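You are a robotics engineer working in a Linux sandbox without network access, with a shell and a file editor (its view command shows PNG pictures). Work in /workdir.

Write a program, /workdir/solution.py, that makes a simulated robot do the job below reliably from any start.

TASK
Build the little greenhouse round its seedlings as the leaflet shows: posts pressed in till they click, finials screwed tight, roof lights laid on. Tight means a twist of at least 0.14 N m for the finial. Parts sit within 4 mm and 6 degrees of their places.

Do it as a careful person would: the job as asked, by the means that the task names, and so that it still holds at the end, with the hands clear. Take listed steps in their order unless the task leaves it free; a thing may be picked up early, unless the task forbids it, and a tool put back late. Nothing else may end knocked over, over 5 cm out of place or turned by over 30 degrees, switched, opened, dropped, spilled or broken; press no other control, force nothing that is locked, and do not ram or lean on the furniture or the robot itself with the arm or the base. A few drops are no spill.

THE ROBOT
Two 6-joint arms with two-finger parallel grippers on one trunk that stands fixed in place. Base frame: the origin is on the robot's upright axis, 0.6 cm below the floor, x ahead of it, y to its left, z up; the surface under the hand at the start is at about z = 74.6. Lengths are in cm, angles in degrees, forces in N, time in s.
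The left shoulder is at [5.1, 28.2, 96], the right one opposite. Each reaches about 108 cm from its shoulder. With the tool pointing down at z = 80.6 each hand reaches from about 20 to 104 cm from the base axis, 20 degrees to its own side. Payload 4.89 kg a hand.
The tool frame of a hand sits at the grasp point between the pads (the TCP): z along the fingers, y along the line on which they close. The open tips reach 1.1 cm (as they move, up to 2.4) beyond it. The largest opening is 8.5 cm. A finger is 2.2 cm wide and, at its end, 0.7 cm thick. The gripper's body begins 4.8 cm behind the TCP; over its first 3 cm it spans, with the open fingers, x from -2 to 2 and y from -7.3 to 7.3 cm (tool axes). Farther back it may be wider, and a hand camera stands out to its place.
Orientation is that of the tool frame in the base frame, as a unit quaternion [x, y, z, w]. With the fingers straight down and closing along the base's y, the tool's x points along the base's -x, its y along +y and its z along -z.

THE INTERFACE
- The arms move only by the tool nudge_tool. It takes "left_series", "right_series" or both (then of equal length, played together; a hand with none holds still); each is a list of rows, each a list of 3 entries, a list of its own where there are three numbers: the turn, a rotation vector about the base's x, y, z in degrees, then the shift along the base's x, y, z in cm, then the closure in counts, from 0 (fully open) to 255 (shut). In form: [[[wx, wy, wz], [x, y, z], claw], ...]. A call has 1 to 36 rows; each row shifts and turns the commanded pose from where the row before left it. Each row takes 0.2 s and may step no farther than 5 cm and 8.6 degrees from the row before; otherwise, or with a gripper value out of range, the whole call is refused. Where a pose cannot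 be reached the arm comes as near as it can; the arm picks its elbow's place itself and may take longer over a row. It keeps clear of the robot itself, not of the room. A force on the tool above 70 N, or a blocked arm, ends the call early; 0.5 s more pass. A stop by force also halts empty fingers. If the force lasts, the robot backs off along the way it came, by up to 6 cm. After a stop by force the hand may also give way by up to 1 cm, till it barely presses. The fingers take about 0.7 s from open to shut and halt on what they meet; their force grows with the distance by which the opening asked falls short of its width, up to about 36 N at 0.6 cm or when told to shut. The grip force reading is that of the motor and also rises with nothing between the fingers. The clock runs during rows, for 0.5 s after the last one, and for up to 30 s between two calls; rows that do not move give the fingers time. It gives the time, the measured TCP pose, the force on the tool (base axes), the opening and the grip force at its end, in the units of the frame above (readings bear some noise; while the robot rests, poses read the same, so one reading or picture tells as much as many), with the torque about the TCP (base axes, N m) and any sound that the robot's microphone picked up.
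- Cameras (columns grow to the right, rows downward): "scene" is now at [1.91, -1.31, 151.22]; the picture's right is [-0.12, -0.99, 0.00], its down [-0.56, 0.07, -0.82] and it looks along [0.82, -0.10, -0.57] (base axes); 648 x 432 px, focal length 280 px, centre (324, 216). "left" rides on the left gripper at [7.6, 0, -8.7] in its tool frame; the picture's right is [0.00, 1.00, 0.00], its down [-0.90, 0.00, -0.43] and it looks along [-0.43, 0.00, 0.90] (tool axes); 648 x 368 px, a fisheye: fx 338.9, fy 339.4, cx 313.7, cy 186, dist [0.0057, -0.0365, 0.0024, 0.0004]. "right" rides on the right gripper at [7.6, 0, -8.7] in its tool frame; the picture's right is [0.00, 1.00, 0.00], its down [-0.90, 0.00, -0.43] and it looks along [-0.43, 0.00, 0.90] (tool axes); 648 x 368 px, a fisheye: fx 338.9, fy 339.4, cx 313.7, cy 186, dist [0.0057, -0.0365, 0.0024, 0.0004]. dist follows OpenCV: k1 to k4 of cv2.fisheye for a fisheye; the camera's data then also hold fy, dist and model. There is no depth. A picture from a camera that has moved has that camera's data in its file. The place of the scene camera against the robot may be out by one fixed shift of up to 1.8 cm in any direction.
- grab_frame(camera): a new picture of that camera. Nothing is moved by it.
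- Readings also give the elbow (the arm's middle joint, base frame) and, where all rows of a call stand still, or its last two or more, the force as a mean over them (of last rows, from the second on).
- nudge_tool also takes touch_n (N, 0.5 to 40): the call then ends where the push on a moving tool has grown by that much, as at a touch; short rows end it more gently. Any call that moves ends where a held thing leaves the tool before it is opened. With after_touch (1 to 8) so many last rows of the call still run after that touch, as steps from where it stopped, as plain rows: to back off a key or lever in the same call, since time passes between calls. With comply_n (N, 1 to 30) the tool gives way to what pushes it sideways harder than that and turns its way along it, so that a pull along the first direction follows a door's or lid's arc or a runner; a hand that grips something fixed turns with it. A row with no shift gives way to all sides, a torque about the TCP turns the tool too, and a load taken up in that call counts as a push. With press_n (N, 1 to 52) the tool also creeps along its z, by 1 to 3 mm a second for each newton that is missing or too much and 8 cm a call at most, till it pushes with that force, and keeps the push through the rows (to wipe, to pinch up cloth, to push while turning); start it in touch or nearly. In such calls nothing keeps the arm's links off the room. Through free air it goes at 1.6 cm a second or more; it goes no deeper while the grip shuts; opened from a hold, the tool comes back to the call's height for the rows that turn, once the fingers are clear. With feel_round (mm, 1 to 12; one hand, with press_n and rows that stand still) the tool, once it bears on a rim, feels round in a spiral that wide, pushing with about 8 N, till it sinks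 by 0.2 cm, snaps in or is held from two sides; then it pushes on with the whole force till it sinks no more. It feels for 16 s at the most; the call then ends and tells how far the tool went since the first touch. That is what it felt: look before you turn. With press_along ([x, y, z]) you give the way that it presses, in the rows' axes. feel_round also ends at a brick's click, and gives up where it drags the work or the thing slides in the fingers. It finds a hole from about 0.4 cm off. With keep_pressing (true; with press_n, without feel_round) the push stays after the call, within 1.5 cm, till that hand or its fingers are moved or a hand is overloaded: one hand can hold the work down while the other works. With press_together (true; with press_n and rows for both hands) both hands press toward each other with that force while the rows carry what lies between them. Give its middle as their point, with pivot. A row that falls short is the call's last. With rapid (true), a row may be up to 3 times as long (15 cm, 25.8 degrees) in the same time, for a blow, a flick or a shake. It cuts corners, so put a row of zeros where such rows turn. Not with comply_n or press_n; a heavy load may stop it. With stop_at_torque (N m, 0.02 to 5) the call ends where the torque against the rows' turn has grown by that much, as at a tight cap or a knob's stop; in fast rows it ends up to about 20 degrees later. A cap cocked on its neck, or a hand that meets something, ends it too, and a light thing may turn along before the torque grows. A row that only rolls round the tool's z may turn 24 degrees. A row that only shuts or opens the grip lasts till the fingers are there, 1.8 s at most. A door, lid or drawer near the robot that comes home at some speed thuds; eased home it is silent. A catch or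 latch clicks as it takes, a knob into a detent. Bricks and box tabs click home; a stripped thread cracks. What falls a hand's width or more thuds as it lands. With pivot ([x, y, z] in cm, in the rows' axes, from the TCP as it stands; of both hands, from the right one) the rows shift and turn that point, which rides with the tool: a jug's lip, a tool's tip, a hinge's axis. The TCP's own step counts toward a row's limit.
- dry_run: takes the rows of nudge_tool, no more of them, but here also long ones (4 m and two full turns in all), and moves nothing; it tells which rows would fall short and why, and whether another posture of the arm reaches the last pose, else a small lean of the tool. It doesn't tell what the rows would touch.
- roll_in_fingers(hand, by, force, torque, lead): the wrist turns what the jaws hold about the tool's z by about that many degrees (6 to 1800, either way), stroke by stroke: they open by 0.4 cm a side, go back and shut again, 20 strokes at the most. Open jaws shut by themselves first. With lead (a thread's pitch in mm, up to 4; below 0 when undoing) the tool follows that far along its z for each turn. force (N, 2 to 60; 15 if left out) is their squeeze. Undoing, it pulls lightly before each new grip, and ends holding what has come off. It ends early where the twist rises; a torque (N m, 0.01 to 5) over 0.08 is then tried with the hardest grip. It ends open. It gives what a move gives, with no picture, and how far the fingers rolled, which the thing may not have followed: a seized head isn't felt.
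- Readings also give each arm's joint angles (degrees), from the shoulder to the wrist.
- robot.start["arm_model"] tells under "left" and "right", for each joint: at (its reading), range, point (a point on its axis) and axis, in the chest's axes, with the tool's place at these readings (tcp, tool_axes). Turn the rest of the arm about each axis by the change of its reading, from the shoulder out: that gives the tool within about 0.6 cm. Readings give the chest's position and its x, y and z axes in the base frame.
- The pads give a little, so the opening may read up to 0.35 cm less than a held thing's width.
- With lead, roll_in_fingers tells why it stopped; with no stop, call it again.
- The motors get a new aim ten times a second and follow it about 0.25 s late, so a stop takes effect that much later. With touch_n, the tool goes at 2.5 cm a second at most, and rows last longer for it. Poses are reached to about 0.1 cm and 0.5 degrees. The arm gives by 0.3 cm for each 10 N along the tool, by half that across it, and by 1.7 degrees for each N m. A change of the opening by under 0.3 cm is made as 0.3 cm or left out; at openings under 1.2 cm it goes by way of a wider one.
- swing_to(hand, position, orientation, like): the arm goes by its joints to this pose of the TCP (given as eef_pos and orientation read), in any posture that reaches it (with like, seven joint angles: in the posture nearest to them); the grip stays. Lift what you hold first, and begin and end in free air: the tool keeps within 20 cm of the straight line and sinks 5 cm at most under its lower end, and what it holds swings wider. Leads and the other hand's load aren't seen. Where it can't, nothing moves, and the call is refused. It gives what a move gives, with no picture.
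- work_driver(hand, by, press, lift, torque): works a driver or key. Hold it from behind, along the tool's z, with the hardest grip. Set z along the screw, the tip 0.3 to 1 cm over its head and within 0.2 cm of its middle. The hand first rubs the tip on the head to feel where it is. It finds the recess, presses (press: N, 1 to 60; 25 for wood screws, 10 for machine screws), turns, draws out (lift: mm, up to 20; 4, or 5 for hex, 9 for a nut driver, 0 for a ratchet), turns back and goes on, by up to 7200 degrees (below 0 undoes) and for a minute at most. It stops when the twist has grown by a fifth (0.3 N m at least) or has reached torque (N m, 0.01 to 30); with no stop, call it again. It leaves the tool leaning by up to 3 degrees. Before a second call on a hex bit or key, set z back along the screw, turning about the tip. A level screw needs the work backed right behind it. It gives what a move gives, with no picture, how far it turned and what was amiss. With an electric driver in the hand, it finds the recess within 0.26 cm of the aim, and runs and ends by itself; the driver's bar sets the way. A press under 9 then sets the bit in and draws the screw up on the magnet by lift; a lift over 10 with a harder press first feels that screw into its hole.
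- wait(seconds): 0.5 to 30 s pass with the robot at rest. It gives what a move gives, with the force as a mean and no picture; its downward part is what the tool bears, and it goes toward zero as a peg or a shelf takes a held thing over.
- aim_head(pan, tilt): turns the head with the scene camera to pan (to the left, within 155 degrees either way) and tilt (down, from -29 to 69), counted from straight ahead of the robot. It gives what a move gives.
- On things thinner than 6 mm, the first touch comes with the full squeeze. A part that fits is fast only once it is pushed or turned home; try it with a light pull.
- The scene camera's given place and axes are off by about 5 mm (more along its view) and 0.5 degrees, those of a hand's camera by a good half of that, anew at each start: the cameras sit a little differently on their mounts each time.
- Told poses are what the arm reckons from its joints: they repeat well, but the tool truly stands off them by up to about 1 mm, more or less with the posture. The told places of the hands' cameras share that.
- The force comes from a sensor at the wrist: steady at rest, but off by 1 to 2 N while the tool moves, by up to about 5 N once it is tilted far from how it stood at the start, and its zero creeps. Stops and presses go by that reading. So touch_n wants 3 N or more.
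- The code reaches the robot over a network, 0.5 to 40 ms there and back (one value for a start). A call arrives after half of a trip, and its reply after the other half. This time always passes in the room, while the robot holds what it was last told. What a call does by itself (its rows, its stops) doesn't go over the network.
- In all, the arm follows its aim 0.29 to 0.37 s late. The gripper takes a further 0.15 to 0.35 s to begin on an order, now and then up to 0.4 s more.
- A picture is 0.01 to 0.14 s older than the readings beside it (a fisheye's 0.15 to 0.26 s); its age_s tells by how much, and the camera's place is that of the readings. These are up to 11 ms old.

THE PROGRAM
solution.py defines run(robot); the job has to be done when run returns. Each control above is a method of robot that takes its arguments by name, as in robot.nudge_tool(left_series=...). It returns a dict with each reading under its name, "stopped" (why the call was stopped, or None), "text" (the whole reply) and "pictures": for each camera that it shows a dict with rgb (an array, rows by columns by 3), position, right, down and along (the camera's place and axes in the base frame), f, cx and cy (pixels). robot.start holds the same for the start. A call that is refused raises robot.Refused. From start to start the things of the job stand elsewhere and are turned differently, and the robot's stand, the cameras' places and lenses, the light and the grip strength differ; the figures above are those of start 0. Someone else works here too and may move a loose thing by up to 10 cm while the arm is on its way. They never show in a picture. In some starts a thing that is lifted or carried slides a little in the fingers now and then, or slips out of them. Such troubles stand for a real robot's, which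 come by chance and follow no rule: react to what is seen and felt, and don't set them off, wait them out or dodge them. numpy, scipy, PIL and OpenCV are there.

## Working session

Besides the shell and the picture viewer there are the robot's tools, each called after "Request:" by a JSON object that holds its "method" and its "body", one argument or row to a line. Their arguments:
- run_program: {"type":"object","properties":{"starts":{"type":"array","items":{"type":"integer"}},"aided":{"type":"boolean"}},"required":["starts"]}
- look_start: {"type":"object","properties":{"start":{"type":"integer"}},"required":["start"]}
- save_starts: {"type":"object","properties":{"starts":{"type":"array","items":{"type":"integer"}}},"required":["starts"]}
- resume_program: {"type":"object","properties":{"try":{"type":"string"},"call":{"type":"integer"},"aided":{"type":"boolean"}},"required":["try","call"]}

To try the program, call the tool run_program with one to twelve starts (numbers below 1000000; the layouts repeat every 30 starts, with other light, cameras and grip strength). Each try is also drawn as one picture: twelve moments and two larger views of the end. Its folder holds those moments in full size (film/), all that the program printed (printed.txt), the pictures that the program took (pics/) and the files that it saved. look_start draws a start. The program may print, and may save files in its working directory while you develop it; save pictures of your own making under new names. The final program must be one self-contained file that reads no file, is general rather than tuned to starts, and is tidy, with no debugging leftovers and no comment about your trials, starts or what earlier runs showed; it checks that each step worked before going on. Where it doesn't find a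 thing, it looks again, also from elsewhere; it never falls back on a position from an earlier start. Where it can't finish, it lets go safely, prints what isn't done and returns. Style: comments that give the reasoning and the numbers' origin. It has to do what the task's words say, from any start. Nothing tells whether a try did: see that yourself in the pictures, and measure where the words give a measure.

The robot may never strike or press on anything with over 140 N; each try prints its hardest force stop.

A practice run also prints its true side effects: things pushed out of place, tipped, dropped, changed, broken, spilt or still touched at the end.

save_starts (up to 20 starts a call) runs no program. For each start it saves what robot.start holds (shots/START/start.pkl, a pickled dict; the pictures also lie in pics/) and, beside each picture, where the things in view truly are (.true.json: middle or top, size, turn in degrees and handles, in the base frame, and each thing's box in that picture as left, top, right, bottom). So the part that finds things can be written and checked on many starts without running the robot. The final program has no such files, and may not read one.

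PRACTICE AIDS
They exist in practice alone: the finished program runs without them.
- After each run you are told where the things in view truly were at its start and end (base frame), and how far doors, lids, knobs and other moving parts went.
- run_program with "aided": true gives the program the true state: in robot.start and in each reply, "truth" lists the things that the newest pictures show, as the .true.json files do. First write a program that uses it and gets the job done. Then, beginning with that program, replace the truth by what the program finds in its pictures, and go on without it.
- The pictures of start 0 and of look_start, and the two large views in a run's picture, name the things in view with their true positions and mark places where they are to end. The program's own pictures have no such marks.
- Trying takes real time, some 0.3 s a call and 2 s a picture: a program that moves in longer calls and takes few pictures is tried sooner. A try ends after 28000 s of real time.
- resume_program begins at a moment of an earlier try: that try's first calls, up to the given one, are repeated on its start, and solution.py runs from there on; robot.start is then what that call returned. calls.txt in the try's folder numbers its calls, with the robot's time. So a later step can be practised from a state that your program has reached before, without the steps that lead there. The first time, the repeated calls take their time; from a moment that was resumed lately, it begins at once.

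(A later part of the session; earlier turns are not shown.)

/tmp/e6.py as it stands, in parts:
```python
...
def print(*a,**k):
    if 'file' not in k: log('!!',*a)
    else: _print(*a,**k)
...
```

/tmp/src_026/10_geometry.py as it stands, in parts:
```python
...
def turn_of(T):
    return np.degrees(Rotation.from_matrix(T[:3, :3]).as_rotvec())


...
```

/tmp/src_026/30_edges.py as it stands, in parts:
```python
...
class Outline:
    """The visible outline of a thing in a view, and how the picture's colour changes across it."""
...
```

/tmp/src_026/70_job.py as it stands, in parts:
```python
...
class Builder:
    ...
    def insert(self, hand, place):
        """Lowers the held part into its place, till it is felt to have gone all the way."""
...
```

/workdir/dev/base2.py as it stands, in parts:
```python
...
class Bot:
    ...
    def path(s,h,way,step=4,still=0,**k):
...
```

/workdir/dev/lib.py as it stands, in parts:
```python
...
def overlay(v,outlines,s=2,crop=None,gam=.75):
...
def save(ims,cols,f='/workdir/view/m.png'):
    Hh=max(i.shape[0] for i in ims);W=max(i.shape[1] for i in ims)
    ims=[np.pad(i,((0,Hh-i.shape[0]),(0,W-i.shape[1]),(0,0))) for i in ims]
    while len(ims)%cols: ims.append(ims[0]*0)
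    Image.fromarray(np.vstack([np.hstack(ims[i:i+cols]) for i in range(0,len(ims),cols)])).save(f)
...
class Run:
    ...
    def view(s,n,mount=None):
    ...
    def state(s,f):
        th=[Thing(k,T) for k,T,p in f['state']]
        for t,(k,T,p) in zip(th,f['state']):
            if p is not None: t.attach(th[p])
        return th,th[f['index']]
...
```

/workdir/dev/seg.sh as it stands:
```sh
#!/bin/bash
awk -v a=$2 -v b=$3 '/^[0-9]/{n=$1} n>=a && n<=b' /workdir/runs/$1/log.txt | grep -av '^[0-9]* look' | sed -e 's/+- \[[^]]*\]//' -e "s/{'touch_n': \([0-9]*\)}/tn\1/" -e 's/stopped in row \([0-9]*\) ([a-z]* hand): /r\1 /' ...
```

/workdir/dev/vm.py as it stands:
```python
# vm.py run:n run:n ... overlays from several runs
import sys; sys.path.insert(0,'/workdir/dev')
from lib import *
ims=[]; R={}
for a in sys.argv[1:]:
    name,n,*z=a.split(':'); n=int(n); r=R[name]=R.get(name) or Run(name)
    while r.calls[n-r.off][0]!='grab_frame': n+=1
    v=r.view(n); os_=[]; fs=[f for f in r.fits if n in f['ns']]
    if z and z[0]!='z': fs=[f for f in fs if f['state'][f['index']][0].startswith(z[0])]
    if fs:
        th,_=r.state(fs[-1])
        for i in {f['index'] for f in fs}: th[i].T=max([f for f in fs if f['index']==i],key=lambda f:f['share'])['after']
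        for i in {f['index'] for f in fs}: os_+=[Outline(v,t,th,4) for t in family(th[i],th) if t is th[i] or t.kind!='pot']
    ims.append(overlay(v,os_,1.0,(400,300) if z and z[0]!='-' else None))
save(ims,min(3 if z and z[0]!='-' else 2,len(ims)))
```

```bash
cd /workdir && dev/seg.sh 026_start217 205 324 170 | grep -v "^fallen\|^seek" | cut -c1-150 | head -75
```

```text
205 l 7 [-0.07 -0.01 -0.99] 255 tn4 p [74.73 -15.76 87.2] F [0.0 0.4 0.2] w 1.79
206 l 8 [0.04 0.01 -1.09] 255 tn4 p [74.74 -15.75 86.72] F [0.1 0.9 1.0] w 1.79 r7 TOUCH
height 0.10601894030992298
height 0.10601894030992298
207 l 14 [0. 0. -3.5] 255 tn22 p [74.85 -15.72 86.24] F [-0.6 1.6 -5.4] w 1.79 heard: snap r8 TOUCH
>> let_go plinth[71.49 -4.69 74.53]
208 l 1 [0. 0. 0.] 171 p [74.9 -15.8 86.19] F [0.3 0.1 -0.3] w 2.82
209 l 4 [0. 0. 4.5] 171 p [74.76 -15.7 90.98] F [0.3 0.2 0.1] w 2.82
## checkpoint 209 w
>> install post [9.8 -6.3 2.4]|0
>> grasp post[79.7 26.49 76.25] left tilt 0 cost 0.3
210 l 16 [4.94 42.19 2.71] 159 p [79.69 26.54 93.74] F [-1.0 0.0 -0.2] w 3.2
 fit 211 post [0. 0.11 0. -0. -0.22 0.18] 0.67/0.65 of 73
 fit 211 post [0.03 0.46 0. 2.12 -0.4 1.05] 0.71/0.67 of 73
212 l 3 [-0.03 0.05 -3.55] 159 p [79.71 26.52 90.2] F [0.4 -0.7 1.3] w 3.2
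 fit 213 post [-0.04 0.04 0. 0.17 0.18 0.14] 0.72/0.69 of 72
 fit 213 post [0. 0.41 0. 2.39 -0.08 0.59] 0.72/0.69 of 72
214 l 2 [-0.05 0.08 -0.01] 159 p [79.6 26.66 90.17] F [0.4 0.0 0.7] w 3.2
215 l 12 [0.06 -0.06 -4.48] 159 tn4 p [79.61 26.67 85.76] F [0.7 0.2 0.3] w 3.2
216 l 1 [0.05 -0.07 -0.07] 159 p [79.72 26.53 85.62] F [-0.2 0.3 0.3] w 3.2
217 l 1 [-0.06 0.07 0.07] 159 p [79.6 26.67 85.76] F [-0.3 0.1 0.1] w 3.2
218 l 1 [0.06 -0.07 -0.07] 159 p [79.68 26.55 85.62] F [-0.5 -0.4 -0.2] w 3.2
219 l 1 [0. 0. 0.] 255 p [79.67 26.55 85.63] F [-0.3 -0.2 0.4] w 1.79
220 l 5 [0.03 0.02 4.5 ] 255 p [79.69 26.63 90.17] F [0.7 0.4 -0.1] w 1.79
>> insert [9.8 -6.3 2.4]|90
221 l 21 [0.44 -23.53 0.34] 255 p [80.21 3.1 90.5] F [-0.2 -0.7 0.6] w 1.79
 fit 222 post held [0.06 -0.07 0.01 -0.2 -0.38 0.01] 0.27/0.08 of 65
 fit 222 post held [-0.12 -0.05 -0.14 -0.14 2.92 0.01] 0.44/0.17 of 68
 fit 222 post held [-0.08 -0.08 -0.12 -0.22 2.47 0.02] 0.52/0.20 of 71
 fit 222 post held [-0.03 -0.08 -0.09 -0.27 1.98 0.02] 0.52/0.21 of 68
 fit 222 post held [0.07 -0.05 -0.96 -0.68 3.36 0.07] 0.53/0.11 of 67
!! the post has slid in the fingers; trying again
223 wait r 0 {'seconds': 0.5} p [37.95 -31.96 105.98] F [0.3 -0.4 0.4] w 8.51
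>> put_down [79.66 26.63 76.25]|-97 post rack[79.39 24.01 74.55]
224 l 20 [-0.56 23.46 -1.86] 255 p [79.62 26.62 88.86] F [-0.4 -0.6 5.1] w 1.79
225 l 1 [0.03 -0.07 -0.73] 255 p [79.69 26.47 88.82] F [-1.8 -0.1 17.2] w 1.79
226 l 1 [-0.04 0.08 -0.69] 255 p [79.7 26.54 87.97] F [-1.2 -1.2 16.9] w 1.79
227 l 4 [-0.05 0.01 -1.84] 255 tn4 p [79.71 26.55 87.88] F [-0.6 -0.5 0.0] w 1.79 r2 TOUCH
>> let_go post rack[79.39 24.01 74.55]
228 l 1 [0. 0. 0.] 171 p [79.61 26.66 87.87] F [0.0 -0.4 -0.1] w 2.82
229 l 4 [0. 0. 4.5] 171 p [79.59 26.62 92.39] F [-0.4 -0.3 -0.4] w 2.82
>> install post [9.8 -6.3 2.4]|0
>> grasp post[78.48 16.56 76.25] left tilt 0 cost 0.3
230 l 25 [-1.11 -10.06 1.3 ] 159 p [78.51 16.51 93.74] F [-0.6 0.9 0.4] w 3.2
 fit 231 post [0.03 0.08 0. -0.07 0.07 0.2 ] 0.75/0.78 of 73
 fit 231 post [0.04 0.09 0. 0.02 0.04 1.14] 0.75/0.74 of 73
232 l 3 [0.01 0.14 -3.55] 159 p [78.48 16.64 90.17] F [-0.4 -0.2 1.5] w 3.2
 fit 233 post [-0.01 -0.04 0. -0.2 0.03 -0.12] 0.58/0.70 of 69
 fit 233 post [-0.08 -0.46 0. -2.77 0.44 -0.53] 0.63/0.65 of 72
234 l 2 [0.04 0. 0.02] 159 p [78.53 16.62 90.2] F [-0.8 -0.3 1.0] w 3.2
235 l 12 [-0.01 0.02 -4.51] 159 tn4 p [78.55 16.6 85.68] F [-0.3 -0.4 1.1] w 3.2
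236 l 1 [0. 0. 0.] 255 p [78.55 16.6 85.69] F [0.0 -0.5 1.1] w 1.79
237 l 5 [-0.03 -0.04 4.5 ] 255 p [78.53 16.59 90.14] F [0.5 0.6 0.2] w 1.79
>> insert [9.8 -6.3 2.4]|90
238 l 13 [1.69 -13.52 0.43] 255 p [80.22 3.09 90.6] F [-0.1 -0.4 0.3] w 1.79
 fit 239 post held [-0.14 -0.04 -0.19 -0.19 2.88 0.02] 0.58/0.20 of 71
 fit 239 post held [-0.11 -0.05 -0.15 -0.21 2.34 0.02] 0.60/0.19 of 71
 fit 239 post held [-0.1 -0.04 -0.22 -0.26 1.42 0.02] 0.83/0.82 of 71
 fit 239 post held [0.04 -0.04 -0.01 -0.3 1.83 0.02] 0.82/0.81 of 68
 fit 239 post held [0.19 -0.03 -0.97 -0.6 3.3 0.03] 0.69/0.14 of 62
 fit 239 plinth [0.1 -0.03 0. 0. 0. 0.07] 0.91/0.87 of 129
240 l 2 [-0.02 -0.68 -0.71] 255 p [80.21 2.47 89.86] F [-0.1 -0.3 0.8] w 1.79
241 l 14 [-0. -0.07 -1.97] 255 tn4 p [80.21 2.35 88.61] F [-0.1 -0.2 0.6] w 1.79 r13 TOUCH
gauge post 0.12668752643068903
242 l 2 [0.18 0.71 0.6 ] 255 p [80.34 3.0 89.17] F [0.2 0.0 0.4] w 1.79
 fit 243 post held [0.09 0. -0. -0.02 0.37 -0.01] 0.87/0.84 of 69
 fit 243 plinth [0. -0. 0. 0. 0. 0.06] 0.86/0.65 of 94
244 l 1 [-0.05 0.09 -0.16] 255 p [80.35 3.11 89.07] F [-0.6 0.3 0.0] w 1.79
245 l 1 [-0.06 -0.02 -0.06] 255 p [80.24 3.1 88.97] F [0.5 -0.5 0.2] w 1.79
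246 l 1 [0.05 -0.01 0.04] 255 p [80.34 3.08 89.05] F [-0.3 -0.6 0.4] w 1.79
247 l 1 [-0.05 0.01 -0.04] 255 p [80.25 3.07 88.93] F [-0.3 -0.5 0.3] w 1.79
248 l 7 [0.04 0.01 -0.92] 255 tn4 p [80.28 3.08 88.45] F [-0.7 -0.1 0.0] w 1.79 r7 TOUCH
height 1.0399683530735473
249 l 7 [0.02 -0. -1.84] 255 tn10 p [80.26 3.08 87.53] F [-0.7 -0.8 2.0] w 1.79 r7 TOUCH
height 0.12010295023843298
```

```bash
cd /workdir && python dev/vm.py 026_start217:213:- 026_start217:222:- 026_start217:231:- 026_start217:239:- ; dev/seg.sh 026_start217 252 324 170 | grep -v "^fallen\|^seek" | grep -v " w 8\.[45]" | grep -v "fit.*\(pane\|plinth\|gable\|finial\)" | cut -c1-130 | head -70
```

```text
252 l 4 [0. 0. 4.5] 171 p [80.33 3.13 88.48] F [-0.3 0.3 0.0] w 2.82
## checkpoint 252 w
>> install post [-9.8 6.3 2.4]|0
>> grasp post[79.09 21.52 76.25] left tilt 0 cost 0.4
253 l 16 [-1.24 18.39 5.21] 159 p [79.08 21.52 93.67] F [-0.6 0.2 1.4] w 3.2
 fit 254 post [0.03 0.05 0. -0.17 0.07 0.08] 0.33/0.19 of 73
 fit 254 post [-0.01 -0.37 0. 0.65 -0.24 0.47] 0.46/0.35 of 73
!! the post is not where it was; trying again
>> find_again post[79.09 21.52 76.25]
 fit 256 post [0.15 -0.31 0. 0.36 0.26 0.08] 0.08/0.02 of 225
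 fit 256 post [0.07 -0.68 0. 7.01 -3.76 -1.79] 0.26/0.08 of 218
 fit 256 post [-0.01 0.06 0. 5.38 -0.28 -0.19] 0.65/0.68 of 230
 fit 256 post [-0.01 0.14 0. 6.05 -0.31 0.23] 0.61/0.65 of 231
>> install post [-9.8 6.3 2.4]|0
>> grasp post[79.07 21.58 76.25] left tilt 10 cost 1.1
261 l 15 [-0.74 11.35 -14.41] 159 p [79.16 20.92 93.84] F [0.1 -0.4 0.5] w 3.23
 fit 262 post [0.05 -0.05 0. 0.02 -0.79 -0.11] 0.58/0.60 of 74
 fit 262 post [-0.1 -0.26 0. -1.29 -0.23 1.46] 0.51/0.52 of 64
263 l 3 [-0.17 -0.13 -3.52] 159 p [79.05 20.72 90.38] F [-0.2 0.0 0.8] w 3.23
 fit 264 post [0.15 -0. 0. -0.08 -0.79 -0.32] 0.52/0.53 of 72
 fit 264 post [0.23 -0.12 0. -0.89 -1.52 1.17] 0.54/0.56 of 75
265 l 2 [-0.04 0.08 -0.06] 159 p [78.96 20.84 90.27] F [-0.3 0.4 0.7] w 3.23
266 l 12 [0.02 -0.03 -4.45] 159 tn4 p [78.97 20.84 85.82] F [-0.8 -0.7 0.9] w 3.23
267 l 1 [0. 0. 0.] 255 p [78.96 20.85 85.85] F [-0.5 -0.6 1.4] w 1.79
268 l 5 [0.4 0.88 4.53] 255 p [79.33 21.72 90.34] F [-0.5 -0.3 0.2] w 1.79
>> insert [-9.8 6.3 2.4]|90
269 l 17 [-16.72 -34.03 0.42] 255 p [62.72 -12.36 90.81] F [-1.1 -0.3 1.2] w 1.79
 fit 270 post held [0.05 -0. 0.07 0. 0.43 0. ] 0.30/0.09 of 63
 fit 270 post held [0.15 -0.02 0.34 0.01 0.35 0. ] 0.18/0.07 of 63
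 fit 270 post held [-0. -0.02 -0. 0.01 -0. 0. ] 0.03/0.06 of 71
 fit 270 post held [-0.1 0. -0.2 -0. -0.21 -0. ] 0.10/0.07 of 71
 fit 270 post held [-0.52 0.15 0.35 1.2 3.38 -0.14] 0.31/0.02 of 75
!! the post has slid in the fingers; trying again
>> put_down [79.28 21.53 76.25]|83 post rack[79.39 24.01 74.55]
272 l 17 [16.27 33.2 -1.97] 255 p [79.0 20.91 88.82] F [-0.2 -0.3 1.0] w 1.79
273 l 1 [-0.01 -0.06 -0.47] 255 p [79.03 20.8 88.32] F [-0.4 -0.3 1.0] w 1.79
274 l 4 [-0.04 0.05 -1.97] 255 tn4 p [78.93 20.9 86.44] F [-0.3 -0.3 0.6] w 1.79
275 l 8 [0.06 -0.05 -1.09] 255 tn4 p [79.01 20.85 85.91] F [-0.6 -0.7 1.7] w 1.79 r7 TOUCH
>> let_go post rack[79.39 24.01 74.55]
276 l 1 [0. 0. 0.] 171 p [79.0 20.85 85.91] F [-0.7 -1.3 1.2] w 2.82
277 l 4 [0. 0. 4.5] 171 p [79.03 20.85 90.41] F [-0.2 0.3 -0.1] w 2.82
>> install post [-9.8 6.3 2.4]|0
>> grasp post[79.28 21.53 76.25] left tilt 0 cost 1.2
278 l 14 [-0.17 -0.95 3.2 ] 159 p [78.8 19.87 93.59] F [-0.1 0.3 0.4] w 3.2
 fit 279 post [0.1 0.05 0. 0.16 0.46 0.04] 0.84/0.75 of 75
280 l 2 [0.29 0.38 -3.46] 159 p [79.1 20.26 90.13] F [1.1 0.4 0.9] w 3.2
 fit 281 post [-0.02 0.02 0. 0.02 0.05 0.03] 0.84/0.79 of 75
282 l 2 [-0.03 0.01 -0. ] 159 p [79.1 20.27 90.14] F [1.0 0.3 0.7] w 3.2
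283 l 12 [0.03 0.43 -4.49] 159 tn4 p [79.01 20.44 88.46] F [0.4 -1.1 1.6] w 3.23 r7 TOUCH
284 l 3 [-0.05 -0.38 3.98] 159 p [79.0 20.03 92.46] F [-0.4 -1.4 0.6] w 3.23
!! the arm meets something on its way to the post; trying again
>> find_again post[79.36 21.6 76.25]
 fit 286 post [0.3 -0.12 0. 0.13 0.38 0.03] 0.06/0.02 of 247
 fit 286 post [0.27 -0.63 0. 5.92 -4.82 -3.24] 0.24/0.06 of 208
 fit 286 post [-0.04 0.12 0. 1.43 0.09 0.32] 0.58/0.64 of 230
 fit 286 post [-0.05 0.17 0. 1.76 0. 1.99] 0.60/0.64 of 239
>> install post [-9.8 6.3 2.4]|0
>> grasp post[79.66 26.63 76.25] left tilt 10 cost 1.2
291 l 13 [-0.44 17.27 -14.35] 159 p [79.66 26.51 93.84] F [0.8 0.0 0.7] w 3.2
 fit 292 post [-0.13 0.02 0. -0. -0.03 -0.03] 0.13/0.04 of 72
 fit 292 post [-0.16 0.02 0. 0.78 0.41 0.12] 0.13/0.01 of 72
!! the post is not where it was; trying again
>> find_again post[79.66 26.63 76.25]
 fit 294 post [0.1 -0.09 0. -0.05 -0.48 0.02] 0.62/0.59 of 231
 fit 294 post [0.18 -0.12 0. -0.28 -0.92 0.03] 0.60/0.59 of 226
 fit 294 post [-0.24 -0.28 0. 1.43 -1.67 -0.07] 0.07/0.02 of 212
 fit 294 post [0.55 -1.07 0. -0.53 -5.94 -1.43] 0.27/0.07 of 232
 fit 294 post [0.12 0.15 0. 0. 0. 0.2 ] 0.21/0.15 of 59
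 fit 294 post [-0.08 -0.13 0. 0. 0. -0.28] 0.28/0.18 of 49
 fit 294 post [0.14 0.07 0. 0. 0. 0.07] 0.22/0.22 of 56
```

View /workdir/view/m.png

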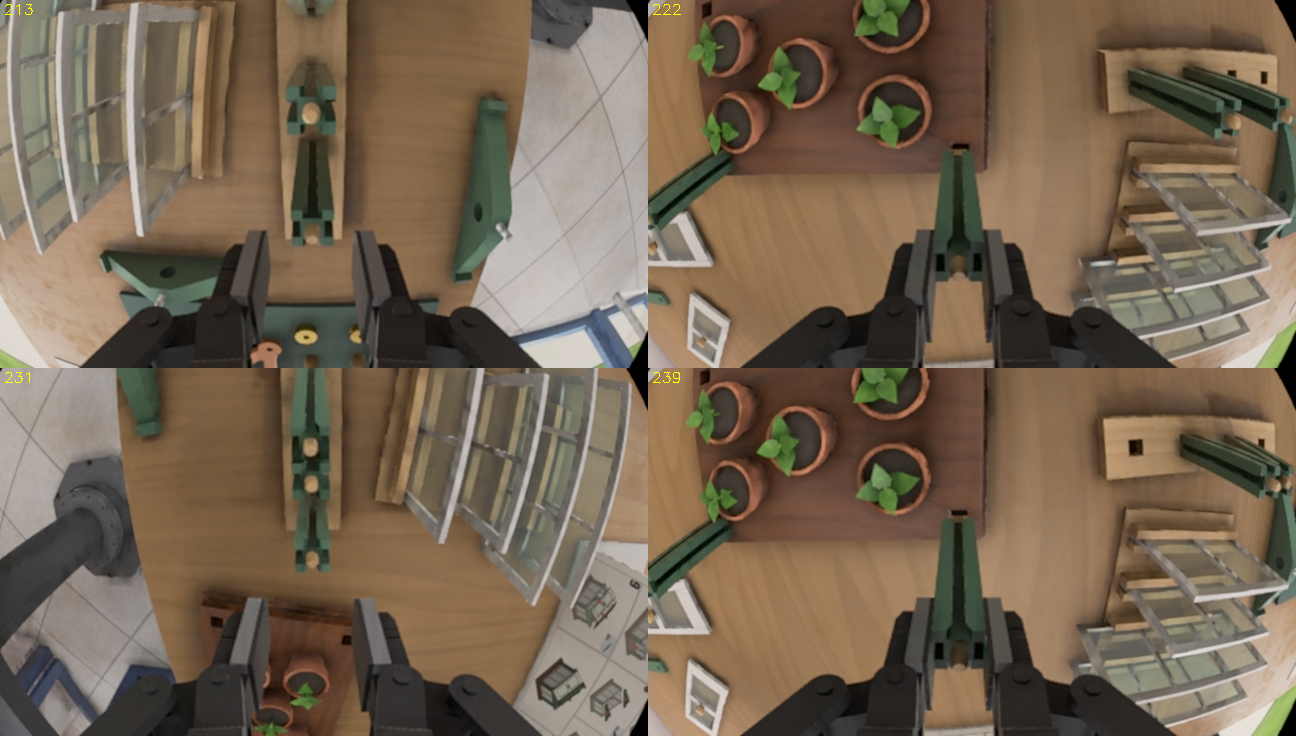

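```bash
cd /workdir && cat > dev/vf.py <<'EOF'
# vf.py run:n:kind : every fit of that kind in that picture, before and after
import sys; sys.path.insert(0,'/workdir/dev')
from lib import *
ims=[]
for a in sys.argv[1:]:
    name,n,kind=a.split(':'); n=int(n); r=Run(name); v=r.view(n)
    fs=[f for f in r.fits if n in f['ns'] and f['state'][f['index']][0].startswith(kind)]
    th,p=r.state(fs[0]); ims.append(overlay(v,[Outline(v,p,th,4)],1,(330,420)))
    p.T=max(fs,key=lambda f:f['share'])['after']; ims.append(overlay(v,[Outline(v,p,th,4)],1,(330,420)))
    print(a,fs[0]['mount'][:3,3],turn_of(fs[0]['mount']))
save(ims,4)
EOF
python dev/vf.py 026_start217:222:post 026_start217:270:post; grep "post held" runs/026_start217/log.txt | head -4 | cut -c1-170;  grep "pot held" runs/026_start217/log.txt | head -4 | cut -c1-170
```

```text
026_start217:222:post [-0.018 -0.257  0.341] [-0.143  0.235  0.065]
026_start217:270:post [-0.018 -0.257  0.341] [-0.143  0.235  0.065]
   fit 196 post held [-0.02 -0.02 -0.12 -0.02  0.57  0.  ] +- [0.07 0.01 0.06 0.1  0.32 0.15] share 0.85/0.76 of 68
   fit 200 post held [-0.04 -0.   -0.   -0.06 -0.3  -0.01] +- [0.03 0.01 0.01 0.1  0.23 0.15] share 0.86/0.85 of 69
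   fit 222 post held [ 0.06 -0.07  0.01 -0.2  -0.38  0.01] +- [0.09 0.01 0.12 0.13 0.9  0.15] share 0.27/0.08 of 65
   fit 222 post held [-0.12 -0.05 -0.14 -0.14  2.92  0.01] +- [0.08 0.01 0.11 0.13 0.52 0.15] share 0.44/0.17 of 68
   fit 98 pot held [-0.03 -0.03 -0.06 -0.04  0.37  0.  ] +- [0.05 0.01 0.07 0.13 0.28 0.15] share 0.82/0.75 of 92
   fit 100 pot held [-0.07 -0.   -0.05 -0.03  0.58  0.  ] +- [0.05 0.01 0.07 0.14 0.31 0.15] share 0.78/0.70 of 92
   fit 100 pot held [ 0.02 -0.01  0.16 -0.04  0.8  -0.  ] +- [0.05 0.01 0.07 0.14 0.31 0.15] share 0.80/0.72 of 92
   fit 100 pot held [ 0.13 -0.    0.34 -0.04  1.13  0.  ] +- [0.05 0.01 0.07 0.14 0.34 0.15] share 0.70/0.64 of 92
```

View /workdir/view/m.png

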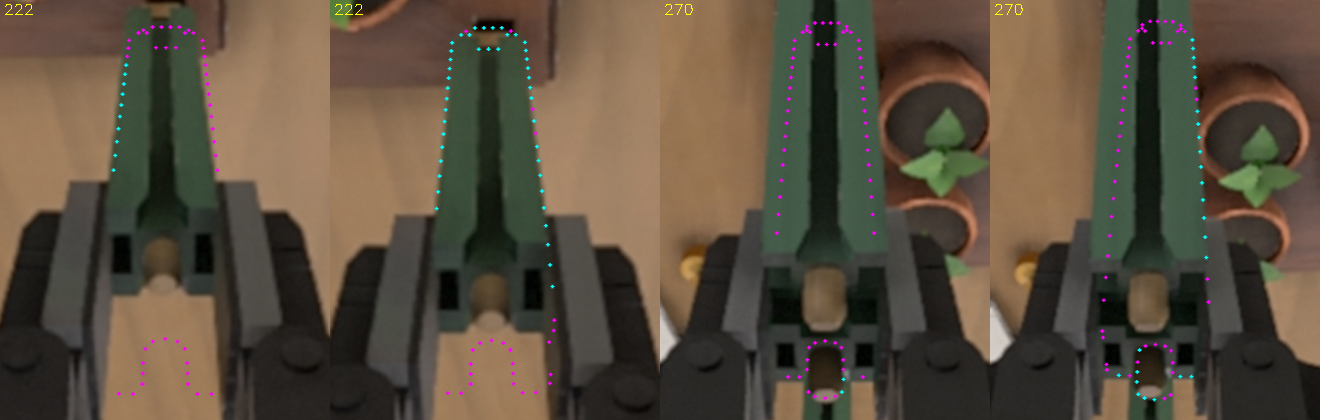

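```bash
cd /workdir && dev/seg.sh 026_start210 340 400 170 | grep -v "^fallen\|^seek" | cut -c1-130 | head -60; grep -n ">> \(install\|insert\|grasp\|slide\)" runs/026_start210/log.txt | sed -n '/long pane/,$p' | head -32 | cut -c1-110
```

```text
340 l 2 [-0.26 -0.01 -0.07] 255 p [67.6 -1.77 95.84] F [0.0 -0.4 -0.6] w 0.4
341 l 5 [0.1 -0.03 -0.71] 255 tn4 p [67.78 -1.83 95.08] F [0.3 -0.4 0.2] w 0.4
342 l 2 [-0.35 0. 0.05] 255 p [67.42 -1.79 95.11] F [1.9 -0.7 -0.1] w 0.4
343 l 4 [0.41 -0. -0.23] 255 tn4 p [67.8 -1.78 94.91] F [3.3 -1.1 1.0] w 0.4
344 l 3 [0.13 -0.01 -0.33] 255 tn4 p [67.87 -1.77 94.56] F [1.4 -0.5 -0.2] w 0.4
345 l 18 [-0.03 -0.02 -8.68] 255 tn8 p [67.92 -1.81 85.87] F [0.3 -1.0 -0.1] w 0.4
height 0.4610515569452929
346 l 5 [-0.09 0.02 -1.29] 255 tn10 p [67.92 -1.86 85.42] F [-1.2 -0.6 3.6] w 0.4 r5 TOUCH
height 0.05926817874944845
height 0.05926817874944845
>> let_go plinth[74. -7.59 73.66]
347 l 1 [0. 0. 0.] 213 p [67.91 -1.86 85.42] F [-0.5 -1.0 0.1] w 1.4
348 l 4 [0. 0. 4.5] 213 p [67.89 -1.83 89.93] F [0.0 -1.7 0.3] w 1.4
349 l 9 [6.9 15.52 8.62] 0 p [74.77 13.74 98.57] F [0.5 -1.1 0.4] w 8.48
 fit 350 plinth [0.05 -0.06 -0.02 0. 0. -0.31] 0.87/0.84 of 450
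inspect long pane
 fit 350 long pane [-0.01 0.01 -0.02 0.26 -0.03 0.05] 0.88/0.72 of 102
## checkpoint 350 place_rack
>> slide pane rack[89.99 24.99 73.69] short pane[83.68 22.74 74.24] [89.99 24.99 73.69]|-71
## checkpoint 350 w
>> install short pane [9.8 0. 2.4]|90
>> grasp short pane[83.68 22.74 74.24] left tilt -25 cost 7.4
351 l 13 [8.25 10.71 -6.64] 201 p [82.99 24.45 91.95] F [-0.3 -1.7 0.6] w 1.85
 fit 352 short pane [0.01 -0.03 0. -0.11 -0.08 0.08] 1.00/1.00 of 83
353 l 3 [0.03 -0.01 -3.52] 201 p [83.04 24.42 88.44] F [0.3 -1.4 0.6] w 1.85
 fit 354 short pane [-0.01 -0.01 0. 0.02 -0.09 -0.06] 1.00/1.00 of 65
355 l 2 [-0.04 0.01 -0.01] 201 p [83.04 24.43 88.45] F [0.2 -1.1 0.8] w 1.85
356 l 12 [-0.03 0. -4.52] 201 tn4 p [83.02 24.41 83.91] F [-0.7 -1.8 0.3] w 1.85
357 l 1 [0. 0. 0.] 255 p [83.0 24.41 83.89] F [0.0 -1.6 0.5] w 0.4
358 l 5 [0.11 0.03 4.5 ] 255 p [83.09 24.41 88.37] F [-0.7 -1.4 -0.7] w 0.4
>> insert [9.8 0. 2.4]|-90
359 l 27 [1.12 -33.14 10.22] 255 p [84.12 -8.72 98.61] F [0.3 -0.4 -0.3] w 0.4
 fit 360 short pane held [0.03 0.02 0. -0.05 1.46 0.02] 0.97/0.95 of 43
 fit 360 plinth [-0. -0.02 0. 0. 0. 0.08] 0.77/0.74 of 353
 fit 360 plinth [-0. -0.02 0. 0. 0. 0.08] 0.77/0.74 of 353
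361 l 2 [-0.35 0.06 -1.37] 255 p [83.78 -8.65 97.27] F [0.7 -1.4 0.4] w 0.4
362 l 15 [0.47 -0.34 -2.03] 255 tn4 p [84.14 -8.94 95.71] F [0.4 -0.8 1.1] w 0.4 r15 TOUCH
gauge short pane -0.1326487972351339
363 l 2 [0.07 0.13 0.36] 255 p [84.25 -8.81 96.07] F [0.4 -1.0 -0.1] w 0.4
 fit 364 short pane held [-0.03 0.01 0. -0. 0.16 0.05] 1.00/1.00 of 41
 fit 364 plinth [0.02 0.01 0. 0. 0. 0.02] 0.78/0.78 of 346
365 l 1 [-0.02 0.04 -0.2 ] 255 p [84.14 -8.74 95.79] F [0.5 -0.5 0.7] w 0.4
366 l 1 [0.09 -0.03 0.08] 255 p [84.24 -8.84 95.84] F [0.4 -1.1 -0.4] w 0.4
367 l 1 [-0.01 0.07 0.03] 255 p [84.27 -8.76 95.88] F [-0.2 -0.5 0.0] w 0.4
368 l 1 [-0.04 -0.01 -0.01] 255 p [84.22 -8.76 95.89] F [0.2 -0.2 -0.5] w 0.4
369 l 2 [-0.28 -0.29 0.07] 255 p [83.91 -9.03 96.01] F [0.7 -0.1 0.1] w 0.4
370 l 5 [0.19 -0.13 -0.7 ] 255 tn4 p [84.04 -9.11 95.61] F [-0.8 -0.7 0.9] w 0.4 r5 TOUCH
height 10.314613526981333
371 l 3 [0.22 0.34 2.86] 255 p [84.31 -8.71 98.49] F [0.3 -0.7 -0.2] w 0.4
 fit 372 short pane held [-0.06 0.02 0. -0.01 -0.21 0.01] 0.97/0.95 of 46
 fit 372 plinth [0. -0.03 0. 0. 0. -0.04] 0.77/0.74 of 355
 fit 372 plinth [0. -0.03 0. 0. 0. -0.04] 0.77/0.74 of 355
373 l 2 [-0.51 0.08 -1.38] 255 p [83.68 -8.67 97.11] F [0.6 -0.8 -0.1] w 0.4
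374 l 15 [0.6 -0.29 -2. ] 255 tn4 p [84.16 -8.9 95.65] F [0.3 -1.2 0.4] w 0.4 r15 TOUCH
gauge short pane -0.04582746313994279
375 l 2 [0.08 0.12 0.37] 255 p [84.27 -8.75 96.06] F [0.8 -0.5 -0.1] w 0.4
 fit 376 short pane held [0. 0.01 0. 0.02 0.36 0.05] 0.90/0.94 of 46
 fit 376 plinth [-0.02 0.01 0. 0. 0. 0.11] 0.77/0.68 of 351
 fit 376 plinth [-0.02 0.01 0. 0. 0. 0.11] 0.77/0.67 of 351
377 l 1 [-0.05 -0.01 -0.24] 255 p [84.19 -8.77 95.74] F [0.8 -0.9 -0.4] w 0.4
574:>> install long pane [ 0.  -6.3  2.4]|0
575:>> grasp long pane[92.11 25.73 74.3 ] left tilt 0 cost 1.2
587:>> insert  [ 0.  -6.3  2.4]|180
623:>> slide pane rack[89.99 24.99 73.69] short pane[83.68 22.74 74.24] [89.99 24.99 73.69]|-71
625:>> install long pane [0.  6.3 2.4]|0
626:>> grasp long pane[96.36 27.21 74.34] left tilt 0 cost 1.6
637:>> insert  [0.  6.3 2.4]|180
672:>> slide pane rack[89.99 24.99 73.69] short pane[83.68 22.74 74.24] [89.99 24.99 73.69]|-71
674:>> install short pane [9.8 0.  2.4]|90
675:>> grasp short pane[83.68 22.74 74.24] left tilt -25 cost 7.4
686:>> insert  [9.8 0.  2.4]|-90
761:>> install short pane [9.8 0.  2.4]|90
762:>> grasp short pane[87.86 24.25 74.27] left tilt -25 cost 7.5
774:>> insert  [9.8 0.  2.4]|-90
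857:>> install short pane [9.8 0.  2.4]|90
858:>> grasp short pane[83.67 22.7  74.24] left tilt -25 cost 8.3
869:>> insert  [9.8 0.  2.4]|-90
947:>> install short pane [9.8 0.  2.4]|90
948:>> grasp short pane[87.89 24.27 74.27] left tilt -25 cost 8.6
961:>> insert  [9.8 0.  2.4]|-90
1062:>> install short pane [9.8 0.  2.4]|90
1063:>> grasp short pane[88.24 24.4  74.27] left tilt -25 cost 9.1
1152:>> install short pane [9.8 0.  2.4]|90
1153:>> grasp short pane[84.16 22.28 74.24] left tilt -25 cost 7.1
1165:>> insert  [9.8 0.  2.4]|-90
1199:>> install short pane [-9.8  0.   2.4]|90
1200:>> grasp short pane[85.68 31.77 74.16] left tilt 0 cost 0.6
1212:>> insert  [-9.8  0.   2.4]|90
1246:>> install gable [ 9.8  0.  12.4]|90
1247:>> grasp gable[64.52 27.95 73.59] right tilt 10 cost 1.9
1259:>> insert  [ 9.8  0.  12.4]|-90
1289:>> install gable [-9.8  0.  12.4]|90
```

```bash
cd /workdir && python dev/vm.py 026_start210:364:- 026_start210:376:- 026_start210:617:- 026_start210:622:-; dev/seg.sh 026_start210 612 640 170 | grep -v "^fallen\|^seek" | cut -c1-130 | head -42;  sed -n 686,1152p runs/026_start210/log.txt | grep "^height" | cut -c8-12 | tr '\n' ' '
```

```text
613 l 7 [-6.33 11.97 -0.06] 0 p [79.38 44.16 95.62] F [0.1 -1.3 1.1] w 8.52
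615 l 11 [9.1 -24.02 -0.09] 0 p [88.54 20.14 95.57] F [0.5 -1.0 0.2] w 8.52
 fit 612 short pane [0. -0.01 -0.09 -0.86 -0.66 0.04] 0.94/0.92 of 523
 fit 612 short pane [-0.55 -0.21 -0.14 2.02 -2.05 -6.94] 0.27/0.21 of 508
 fit 612 short pane [-0.09 -0.15 0.16 -3.33 -2.27 1.74] 0.26/0.18 of 382
 fit 612 short pane [-0.14 0.05 -0.18 1.9 -4.13 -5.14] 0.29/0.21 of 482
 fit 612 short pane [0.19 0.19 -0.18 -2.74 1.31 3.18] 0.12/0.09 of 318
 fit 612 short pane [0.23 -0.18 0.22 -0.95 -1.18 0.67] 0.10/0.08 of 309
 fit 612 short pane [0.05 -0.14 0.09 -2.39 -0.06 4.03] 0.14/0.08 of 409
 fit 612 short pane [-0.06 0.2 -0.4 -0.69 -2.19 5.56] 0.22/0.15 of 402
 fit 612 short pane [-0.25 -0.55 0.01 -0.03 -1.94 8.42] 0.20/0.15 of 361
 fit 612 short pane [-0.06 -0.64 -0.23 3.23 -0.14 3.15] 0.13/0.08 of 369
 fit 612 short pane [0.38 -0.17 -0.07 2.7 -0.88 3.73] 0.20/0.13 of 388
 fit 612 short pane [-0.02 -0.06 0.02 -1.96 -0.78 -0.61] 0.06/0.02 of 271
>> install short pane [9.8 0. 2.4]|90
>> grasp short pane[84.16 22.28 74.24] left tilt -25 cost 7.1
617 l 17 [-2.93 0.65 -3.67] 201 p [85.58 20.83 91.86] F [1.6 0.0 0.1] w 1.79
 fit 618 short pane [0.05 -0.01 0. -0.47 0.02 -0.03] 0.98/0.96 of 80
619 l 2 [-0.09 -0.02 -3.44] 201 p [85.5 20.83 88.49] F [0.1 -0.1 0.7] w 1.79
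 fit 620 short pane [-0.02 0. 0. -0.07 -0.06 -0.05] 1.00/1.00 of 65
621 l 2 [-0.04 -0.01 -0.07] 201 p [85.5 20.84 88.4] F [0.3 -1.1 0.6] w 1.79
622 l 12 [-0.26 -0.09 -4.47] 201 tn4 p [85.18 20.68 83.99] F [1.1 0.2 -0.2] w 1.79
623 l 1 [0.06 0.07 -0.06] 201 p [85.28 20.79 83.88] F [0.8 0.1 0.1] w 1.79
624 l 1 [0. 0. 0.] 255 p [85.26 20.78 83.88] F [0.0 -0.4 -0.2] w 0.4
625 l 5 [-0.46 -0.23 4.5 ] 255 p [84.83 20.5 88.42] F [0.6 -0.5 -0.2] w 0.4
>> insert [9.8 0. 2.4]|-90
626 l 15 [-0.33 -28.67 10.16] 255 p [84.44 -8.23 98.53] F [0.6 -0.6 0.1] w 0.4
 fit 627 short pane held [-0.02 0.03 0. -0.04 0.61 0.01] 0.98/0.98 of 43
 fit 627 plinth [-0. -0. 0. 0. 0. -0.15] 0.78/0.63 of 336
 fit 627 plinth [-0. -0. 0. 0. 0. -0.15] 0.78/0.62 of 336
628 l 2 [0.14 -0.14 -1.3 ] 255 p [84.58 -8.33 97.23] F [0.1 -0.7 0.3] w 0.4
629 l 14 [0.32 -0.26 -2. ] 255 tn4 p [84.9 -8.57 95.33] F [1.2 0.9 0.2] w 0.4
630 l 2 [-0.4 0.38 0.85] 255 p [84.49 -8.29 96.13] F [0.0 0.2 0.0] w 0.4
 fit 631 short pane held [-0.01 0.02 0. -0.02 0.68 0.04] 0.98/0.98 of 42
 fit 631 plinth [0.03 -0.03 0. 0. 0. 0. ] 0.75/0.69 of 342
 fit 631 plinth [0.03 -0.03 0. 0. 0. 0.01] 0.74/0.67 of 342
632 l 1 [0.03 0.06 -0.14] 255 p [84.5 -8.16 96.01] F [0.1 -0.2 0.1] w 0.4
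633 l 2 [0.07 -0.58 0.07] 255 p [84.59 -8.75 96.12] F [0.5 -0.4 0.1] w 0.4
634 l 5 [-0.02 0.01 -0.69] 255 tn4 p [84.58 -8.72 95.33] F [0.8 -0.3 0.0] w 0.4
635 l 2 [0.01 -0.29 0.1 ] 255 p [84.55 -9.03 95.45] F [0.3 -0.2 0.1] w 0.4
636 l 6 [-0.03 0.7 -0.36] 255 tn4 p [84.55 -8.33 95.1] F [-0.4 -0.4 -0.1] w 0.4
637 l 3 [-0.04 0.1 -0.31] 255 tn4 p [84.55 -8.28 94.77] F [-0.2 -0.7 0.1] w 0.4
10.31 9.765 9.900 0.718 0.625 9.972 9.317 8.966 8.736 8.343 10.04 4.913 0.350 0.340 0.548 0.549 9.222 8.457 8.150 7.872 8.091 5.044 5.063 5.292 5.312 
```

View /workdir/view/m.png

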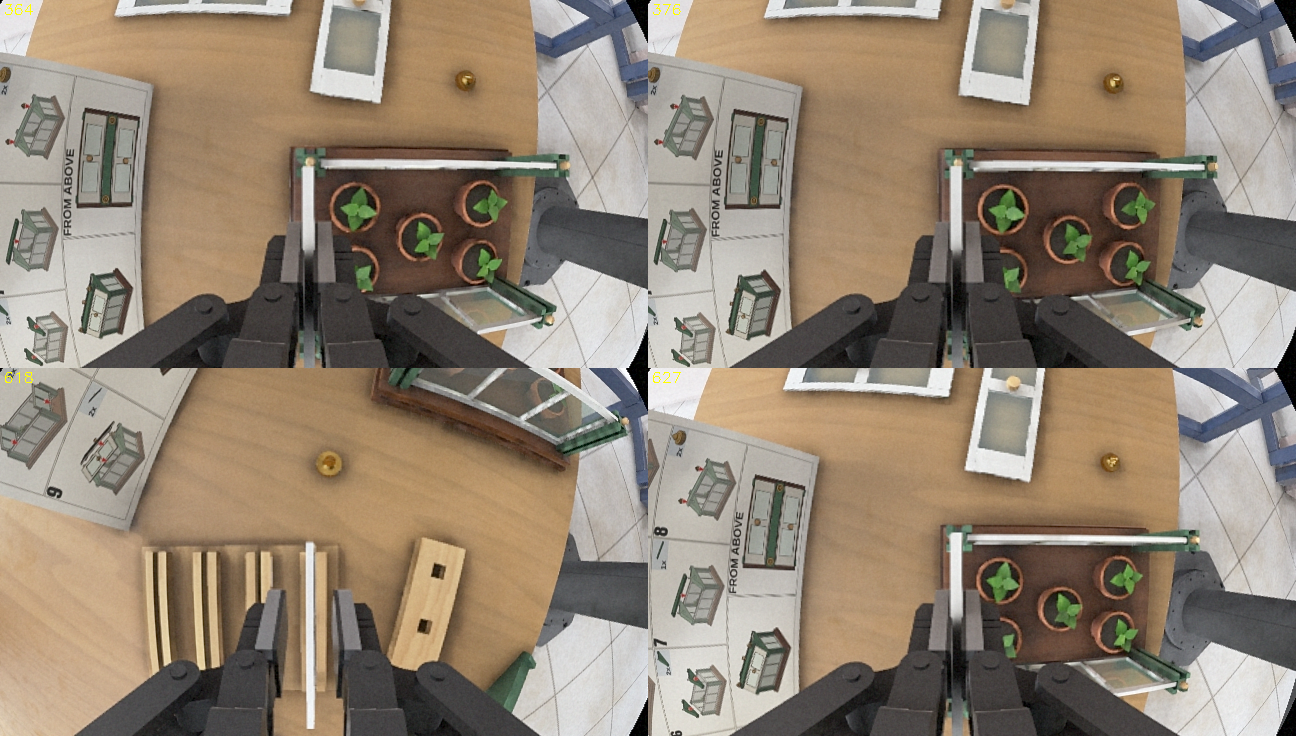

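```bash
cd /workdir && dev/seg.sh 026_start210 377 399 170 | grep -v "^fallen\|^seek\|fit.*plinth" | cut -c1-130 | sed 's/ w 0.4//; s/ 255//' | head -42; dev/seg.sh 026_start210 470 521 170 | grep -v "^fallen\|^seek\|fit.*plinth" | cut -c1-130 | sed 's/ w 0.4//; s/ 255//' | head -70
```

```text
377 l 1 [-0.05 -0.01 -0.24] p [84.19 -8.77 95.74] F [0.8 -0.9 -0.4]
378 l 1 [0.03 0.01 0.08] p [84.28 -8.76 95.85] F [0.6 -0.5 -0.4]
379 l 1 [-0.06 -0. -0.03] p [84.17 -8.79 95.82] F [0.3 -0.5 -0.2]
380 l 1 [0.05 0.03 0. ] p [84.27 -8.76 95.82] F [0.2 -0.3 -0.2]
381 l 2 [-0.34 -0.28 0.1 ] p [83.87 -8.97 95.92] F [0.6 -0.8 -0.5]
382 l 5 [0.22 -0.18 -0.65] tn4 p [84.06 -9.25 95.38] F [0.3 -1.6 1.0] r5 TOUCH
383 l 2 [-0.12 -0.06 -0.11] p [83.99 -9.3 95.34] F [1.2 -2.4 2.0]
384 l 5 [0.23 0.44 -0.42] tn4 p [83.96 -9.0 95.0] F [0.2 -1.1 1.6] r5 TOUCH
385 l 4 [0.25 0.24 -0.38] tn4 p [83.9 -8.9 95.13] F [-1.2 0.6 2.7] r4 TOUCH
height 9.765933827513237
386 l 4 [0.35 0.14 3.29] p [84.32 -8.84 98.28] F [0.5 -0.5 -0.4]
 fit 387 short pane held [-0.05 -0.02 0. 0.01 -0.32 0.04] 0.95/0.94 of 34
388 l 2 [-0.38 0.16 -1.22] p [83.92 -8.69 97.12] F [0.7 -0.4 0.1]
389 l 15 [0.5 -0.32 -2.06] tn4 p [84.24 -8.96 95.57] F [0.3 -0.8 0.5] r14 TOUCH
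gauge short pane -0.08933178064204073
390 l 2 [-0.04 0.23 0.35] p [84.27 -8.65 95.89] F [0.4 -1.1 -0.4]
 fit 391 short pane held [0. 0.01 0. -0. 0.48 -0.07] 0.94/0.94 of 34
392 l 1 [-0.06 -0.09 -0.16] p [84.17 -8.78 95.8] F [0.9 -0.6 0.1]
393 l 1 [0.04 0.04 -0.07] p [84.17 -8.77 95.77] F [0.6 -2.3 0.5]
394 l 2 [-0.26 -0.24 0.06] p [83.98 -9.02 95.73] F [1.0 -0.9 -0.8]
395 l 4 [0.09 -0.1 -0.55] tn4 p [83.99 -9.0 95.42] F [1.0 0.0 0.2] r4 TOUCH
396 l 2 [0.1 -0.39 -0.24] p [84.1 -9.43 95.15] F [0.5 -0.6 0.5]
397 l 5 [0.11 0.59 -0.32] tn4 p [84.1 -9.21 95.2] F [0.3 0.2 1.7] r4 TOUCH
398 l 6 [0.1 0.47 -0.67] tn4 p [84.11 -9.22 95.18] F [0.4 0.9 0.7] r3 TOUCH
height 9.900444801811943
399 l 4 [0.12 0.48 3.15] p [84.2 -8.84 98.31] F [0.7 -0.5 -0.5]
!! the short pane does not go in; trying again
470 l 26 [-5.46 1.81 3.17] 201 p [82.9 24.42 91.97] F [-0.1 -0.9 0.1] w 1.79
 fit 471 short pane [0.12 -0.3 0. 0.82 0.32 0.18] 1.00/1.00 of 73
472 l 3 [0.26 -0.44 -3.51] 201 p [83.19 24.03 88.5] F [0.5 -0.6 0.6] w 1.79
 fit 473 short pane [0.02 -0.03 0. 0.07 -0.02 -0.14] 1.00/1.00 of 63
474 l 2 [-0.01 -0.09 -0.04] 201 p [83.17 23.9 88.42] F [-0.2 -1.1 0.3] w 1.79
475 l 12 [0.03 0.05 -4.46] 201 tn4 p [83.15 23.9 83.96] F [0.3 -1.3 0.4] w 1.79
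476 l 1 [0. 0. 0.] p [83.16 23.9 83.96] F [0.1 -1.3 0.7]
477 l 5 [0. 0.16 4.47] p [83.19 24.02 88.49] F [0.1 -1.5 -0.1]
>> insert [9.8 0. 2.4]|-90
478 l 27 [1.05 -32.71 10.14] p [84.21 -8.72 98.64] F [0.0 -0.2 -0.2]
 fit 479 short pane held [-0.01 0.02 0. 0.01 0.84 0.06] 0.98/0.97 of 37
480 l 2 [-0.19 0.05 -1.36] p [84.02 -8.61 97.28] F [0.6 -0.1 0.0]
481 l 14 [0.48 -0.39 -2. ] tn4 p [84.35 -9.0 95.68] F [0.7 -1.1 0.9] r14 TOUCH
gauge short pane -0.19370665203597015
482 l 2 [-0.07 0.29 0.36] p [84.25 -8.7 96.07] F [0.6 -1.2 -0.5]
 fit 483 short pane held [-0.04 0.01 0. -0.02 0.16 -0.02] 0.94/0.93 of 44
484 l 1 [0. -0.01 -0.23] p [84.27 -8.7 95.86] F [1.2 0.1 -0.3]
485 l 2 [-0.14 -0.4 0.09] p [84.13 -9.11 95.98] F [1.3 0.3 0.0]
486 l 5 [0.16 -0.1 -0.68] tn4 p [84.23 -9.21 95.43] F [1.1 -1.2 -0.1] r5 TOUCH
487 l 2 [-0.09 -0.16 -0.14] p [84.12 -9.31 95.37] F [0.8 -0.1 0.0]
488 l 5 [0.13 0.5 -0.43] tn4 p [84.12 -9.24 95.3] F [0.5 -2.2 -0.3] r4 TOUCH
489 l 6 [0.12 0.53 -0.66] tn4 p [84.14 -9.1 95.42] F [0.0 -0.2 1.2] r4 TOUCH
height 10.045663977164466
490 l 4 [0.14 0.39 3.02] p [84.27 -8.82 98.36] F [0.6 0.2 -0.2]
 fit 491 short pane held [-0.09 -0.01 0.01 -0.04 -0.26 0.03] 0.94/0.92 of 38
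492 l 2 [-0.13 0.09 -1.28] p [84.15 -8.72 97.05] F [0.9 -0.5 -0.3]
493 l 14 [0.47 -0.34 -1.97] tn4 p [84.61 -8.94 95.12] F [1.7 -0.5 0.8]
494 l 2 [-0.37 0.28 0.91] p [84.17 -8.73 95.99] F [0.4 -0.4 -0.7]
 fit 495 short pane held [0.01 0.01 0. -0. -0.42 -0.12] 1.00/1.00 of 41
496 l 1 [0.12 0.07 -0.15] p [84.38 -8.64 95.88] F [1.2 -0.5 0.1]
497 l 1 [-0.09 -0.02 -0.04] p [84.24 -8.66 95.84] F [1.0 -0.8 0.3]
498 l 2 [0.09 -0.5 0.1 ] p [84.32 -9.15 95.91] F [0.6 -0.1 -0.3]
499 l 5 [0. -0.01 -0.62] tn4 p [84.34 -9.25 95.38] F [1.2 -2.0 1.7]
500 l 2 [0.01 -0.18 -0.09] p [84.32 -9.32 95.26] F [0.6 -0.6 0.1]
501 l 5 [-0.03 0.56 -0.32] tn4 p [84.29 -8.91 95.1] F [0.1 -3.1 1.4] r5 TOUCH
502 l 4 [-0.01 0.25 -0.46] tn4 p [84.28 -8.95 95.06] F [0.8 -1.7 0.9] r3 TOUCH
503 l 19 [-0.09 0.28 -9.12] tn8 p [84.27 -8.86 90.36] F [0.2 0.8 -1.0] r13 TOUCH
height 4.913003332711767
504 l 20 [-0.09 0.19 -5.72] tn10 p [84.25 -8.78 85.79] F [-0.1 -0.9 0.7] r20 TOUCH
height 0.35061787253354737
505 l 4 [-0.07 0.11 -1.15] tn10 p [84.25 -8.77 85.78] F [-2.6 -0.8 1.4] r4 TOUCH
height 0.3406935066742278
506 l 10 [0.07 0.11 12.66] p [84.43 -8.63 98.41] F [1.0 0.3 -0.5]
 fit 507 short pane held [-0.02 -0.01 -0. -0.03 0.15 -0.08] 1.00/1.00 of 36
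508 l 2 [-0.39 -0.02 -1.32] p [83.95 -8.6 97.2] F [0.2 -0.9 0.4]
509 l 15 [0.57 -0.38 -2.11] tn4 p [84.52 -9.09 95.48] F [0.9 -3.4 1.6] r15 TOUCH
gauge short pane -0.23074392140784938
510 l 2 [-0.21 0.39 0.34] p [84.28 -8.6 95.71] F [0.9 -1.6 -0.7]
 fit 511 short pane held [-0.03 0.02 -0. -0.01 -0.51 -0.04] 0.98/0.97 of 39
512 l 1 [0.04 -0.06 -0.1 ] p [84.37 -8.67 95.68] F [0.8 -0.6 -0.2]
513 l 1 [-0.05 0.01 -0.07] p [84.26 -8.65 95.6] F [0.6 0.6 0.1]
514 l 2 [0.1 -0.49 0.11] p [84.38 -9.08 95.69] F [1.0 0.2 -0.2]
515 l 5 [-0.02 -0.06 -0.63] tn4 p [84.38 -9.23 95.07] F [0.6 -0.1 -0.1]
516 l 2 [-0. -0.18 -0.01] p [84.34 -9.31 95.05] F [1.1 0.5 -0.5]
517 l 5 [-0.02 0.55 -0.34] tn4 p [84.38 -8.81 94.67] F [0.9 0.3 0.0]
518 l 3 [-0.07 0.15 -0.26] tn4 p [84.35 -8.71 94.46] F [0.2 -1.0 -0.1]
519 l 18 [-0.12 0.04 -8.75] tn8 p [84.19 -8.67 85.77] F [2.3 0.0 2.5]
height 0.5488136474555745
520 l 5 [0.02 0. -1.36] tn10 p [84.23 -8.66 85.77] F [1.5 -1.6 2.5] r4 TOUCH
height 0.5498303284735186
521 l 10 [0.12 0. 12.44] p [84.23 -8.72 98.12] F [0.8 -0.3 -0.8]
!! the short pane does not go in; trying again
```

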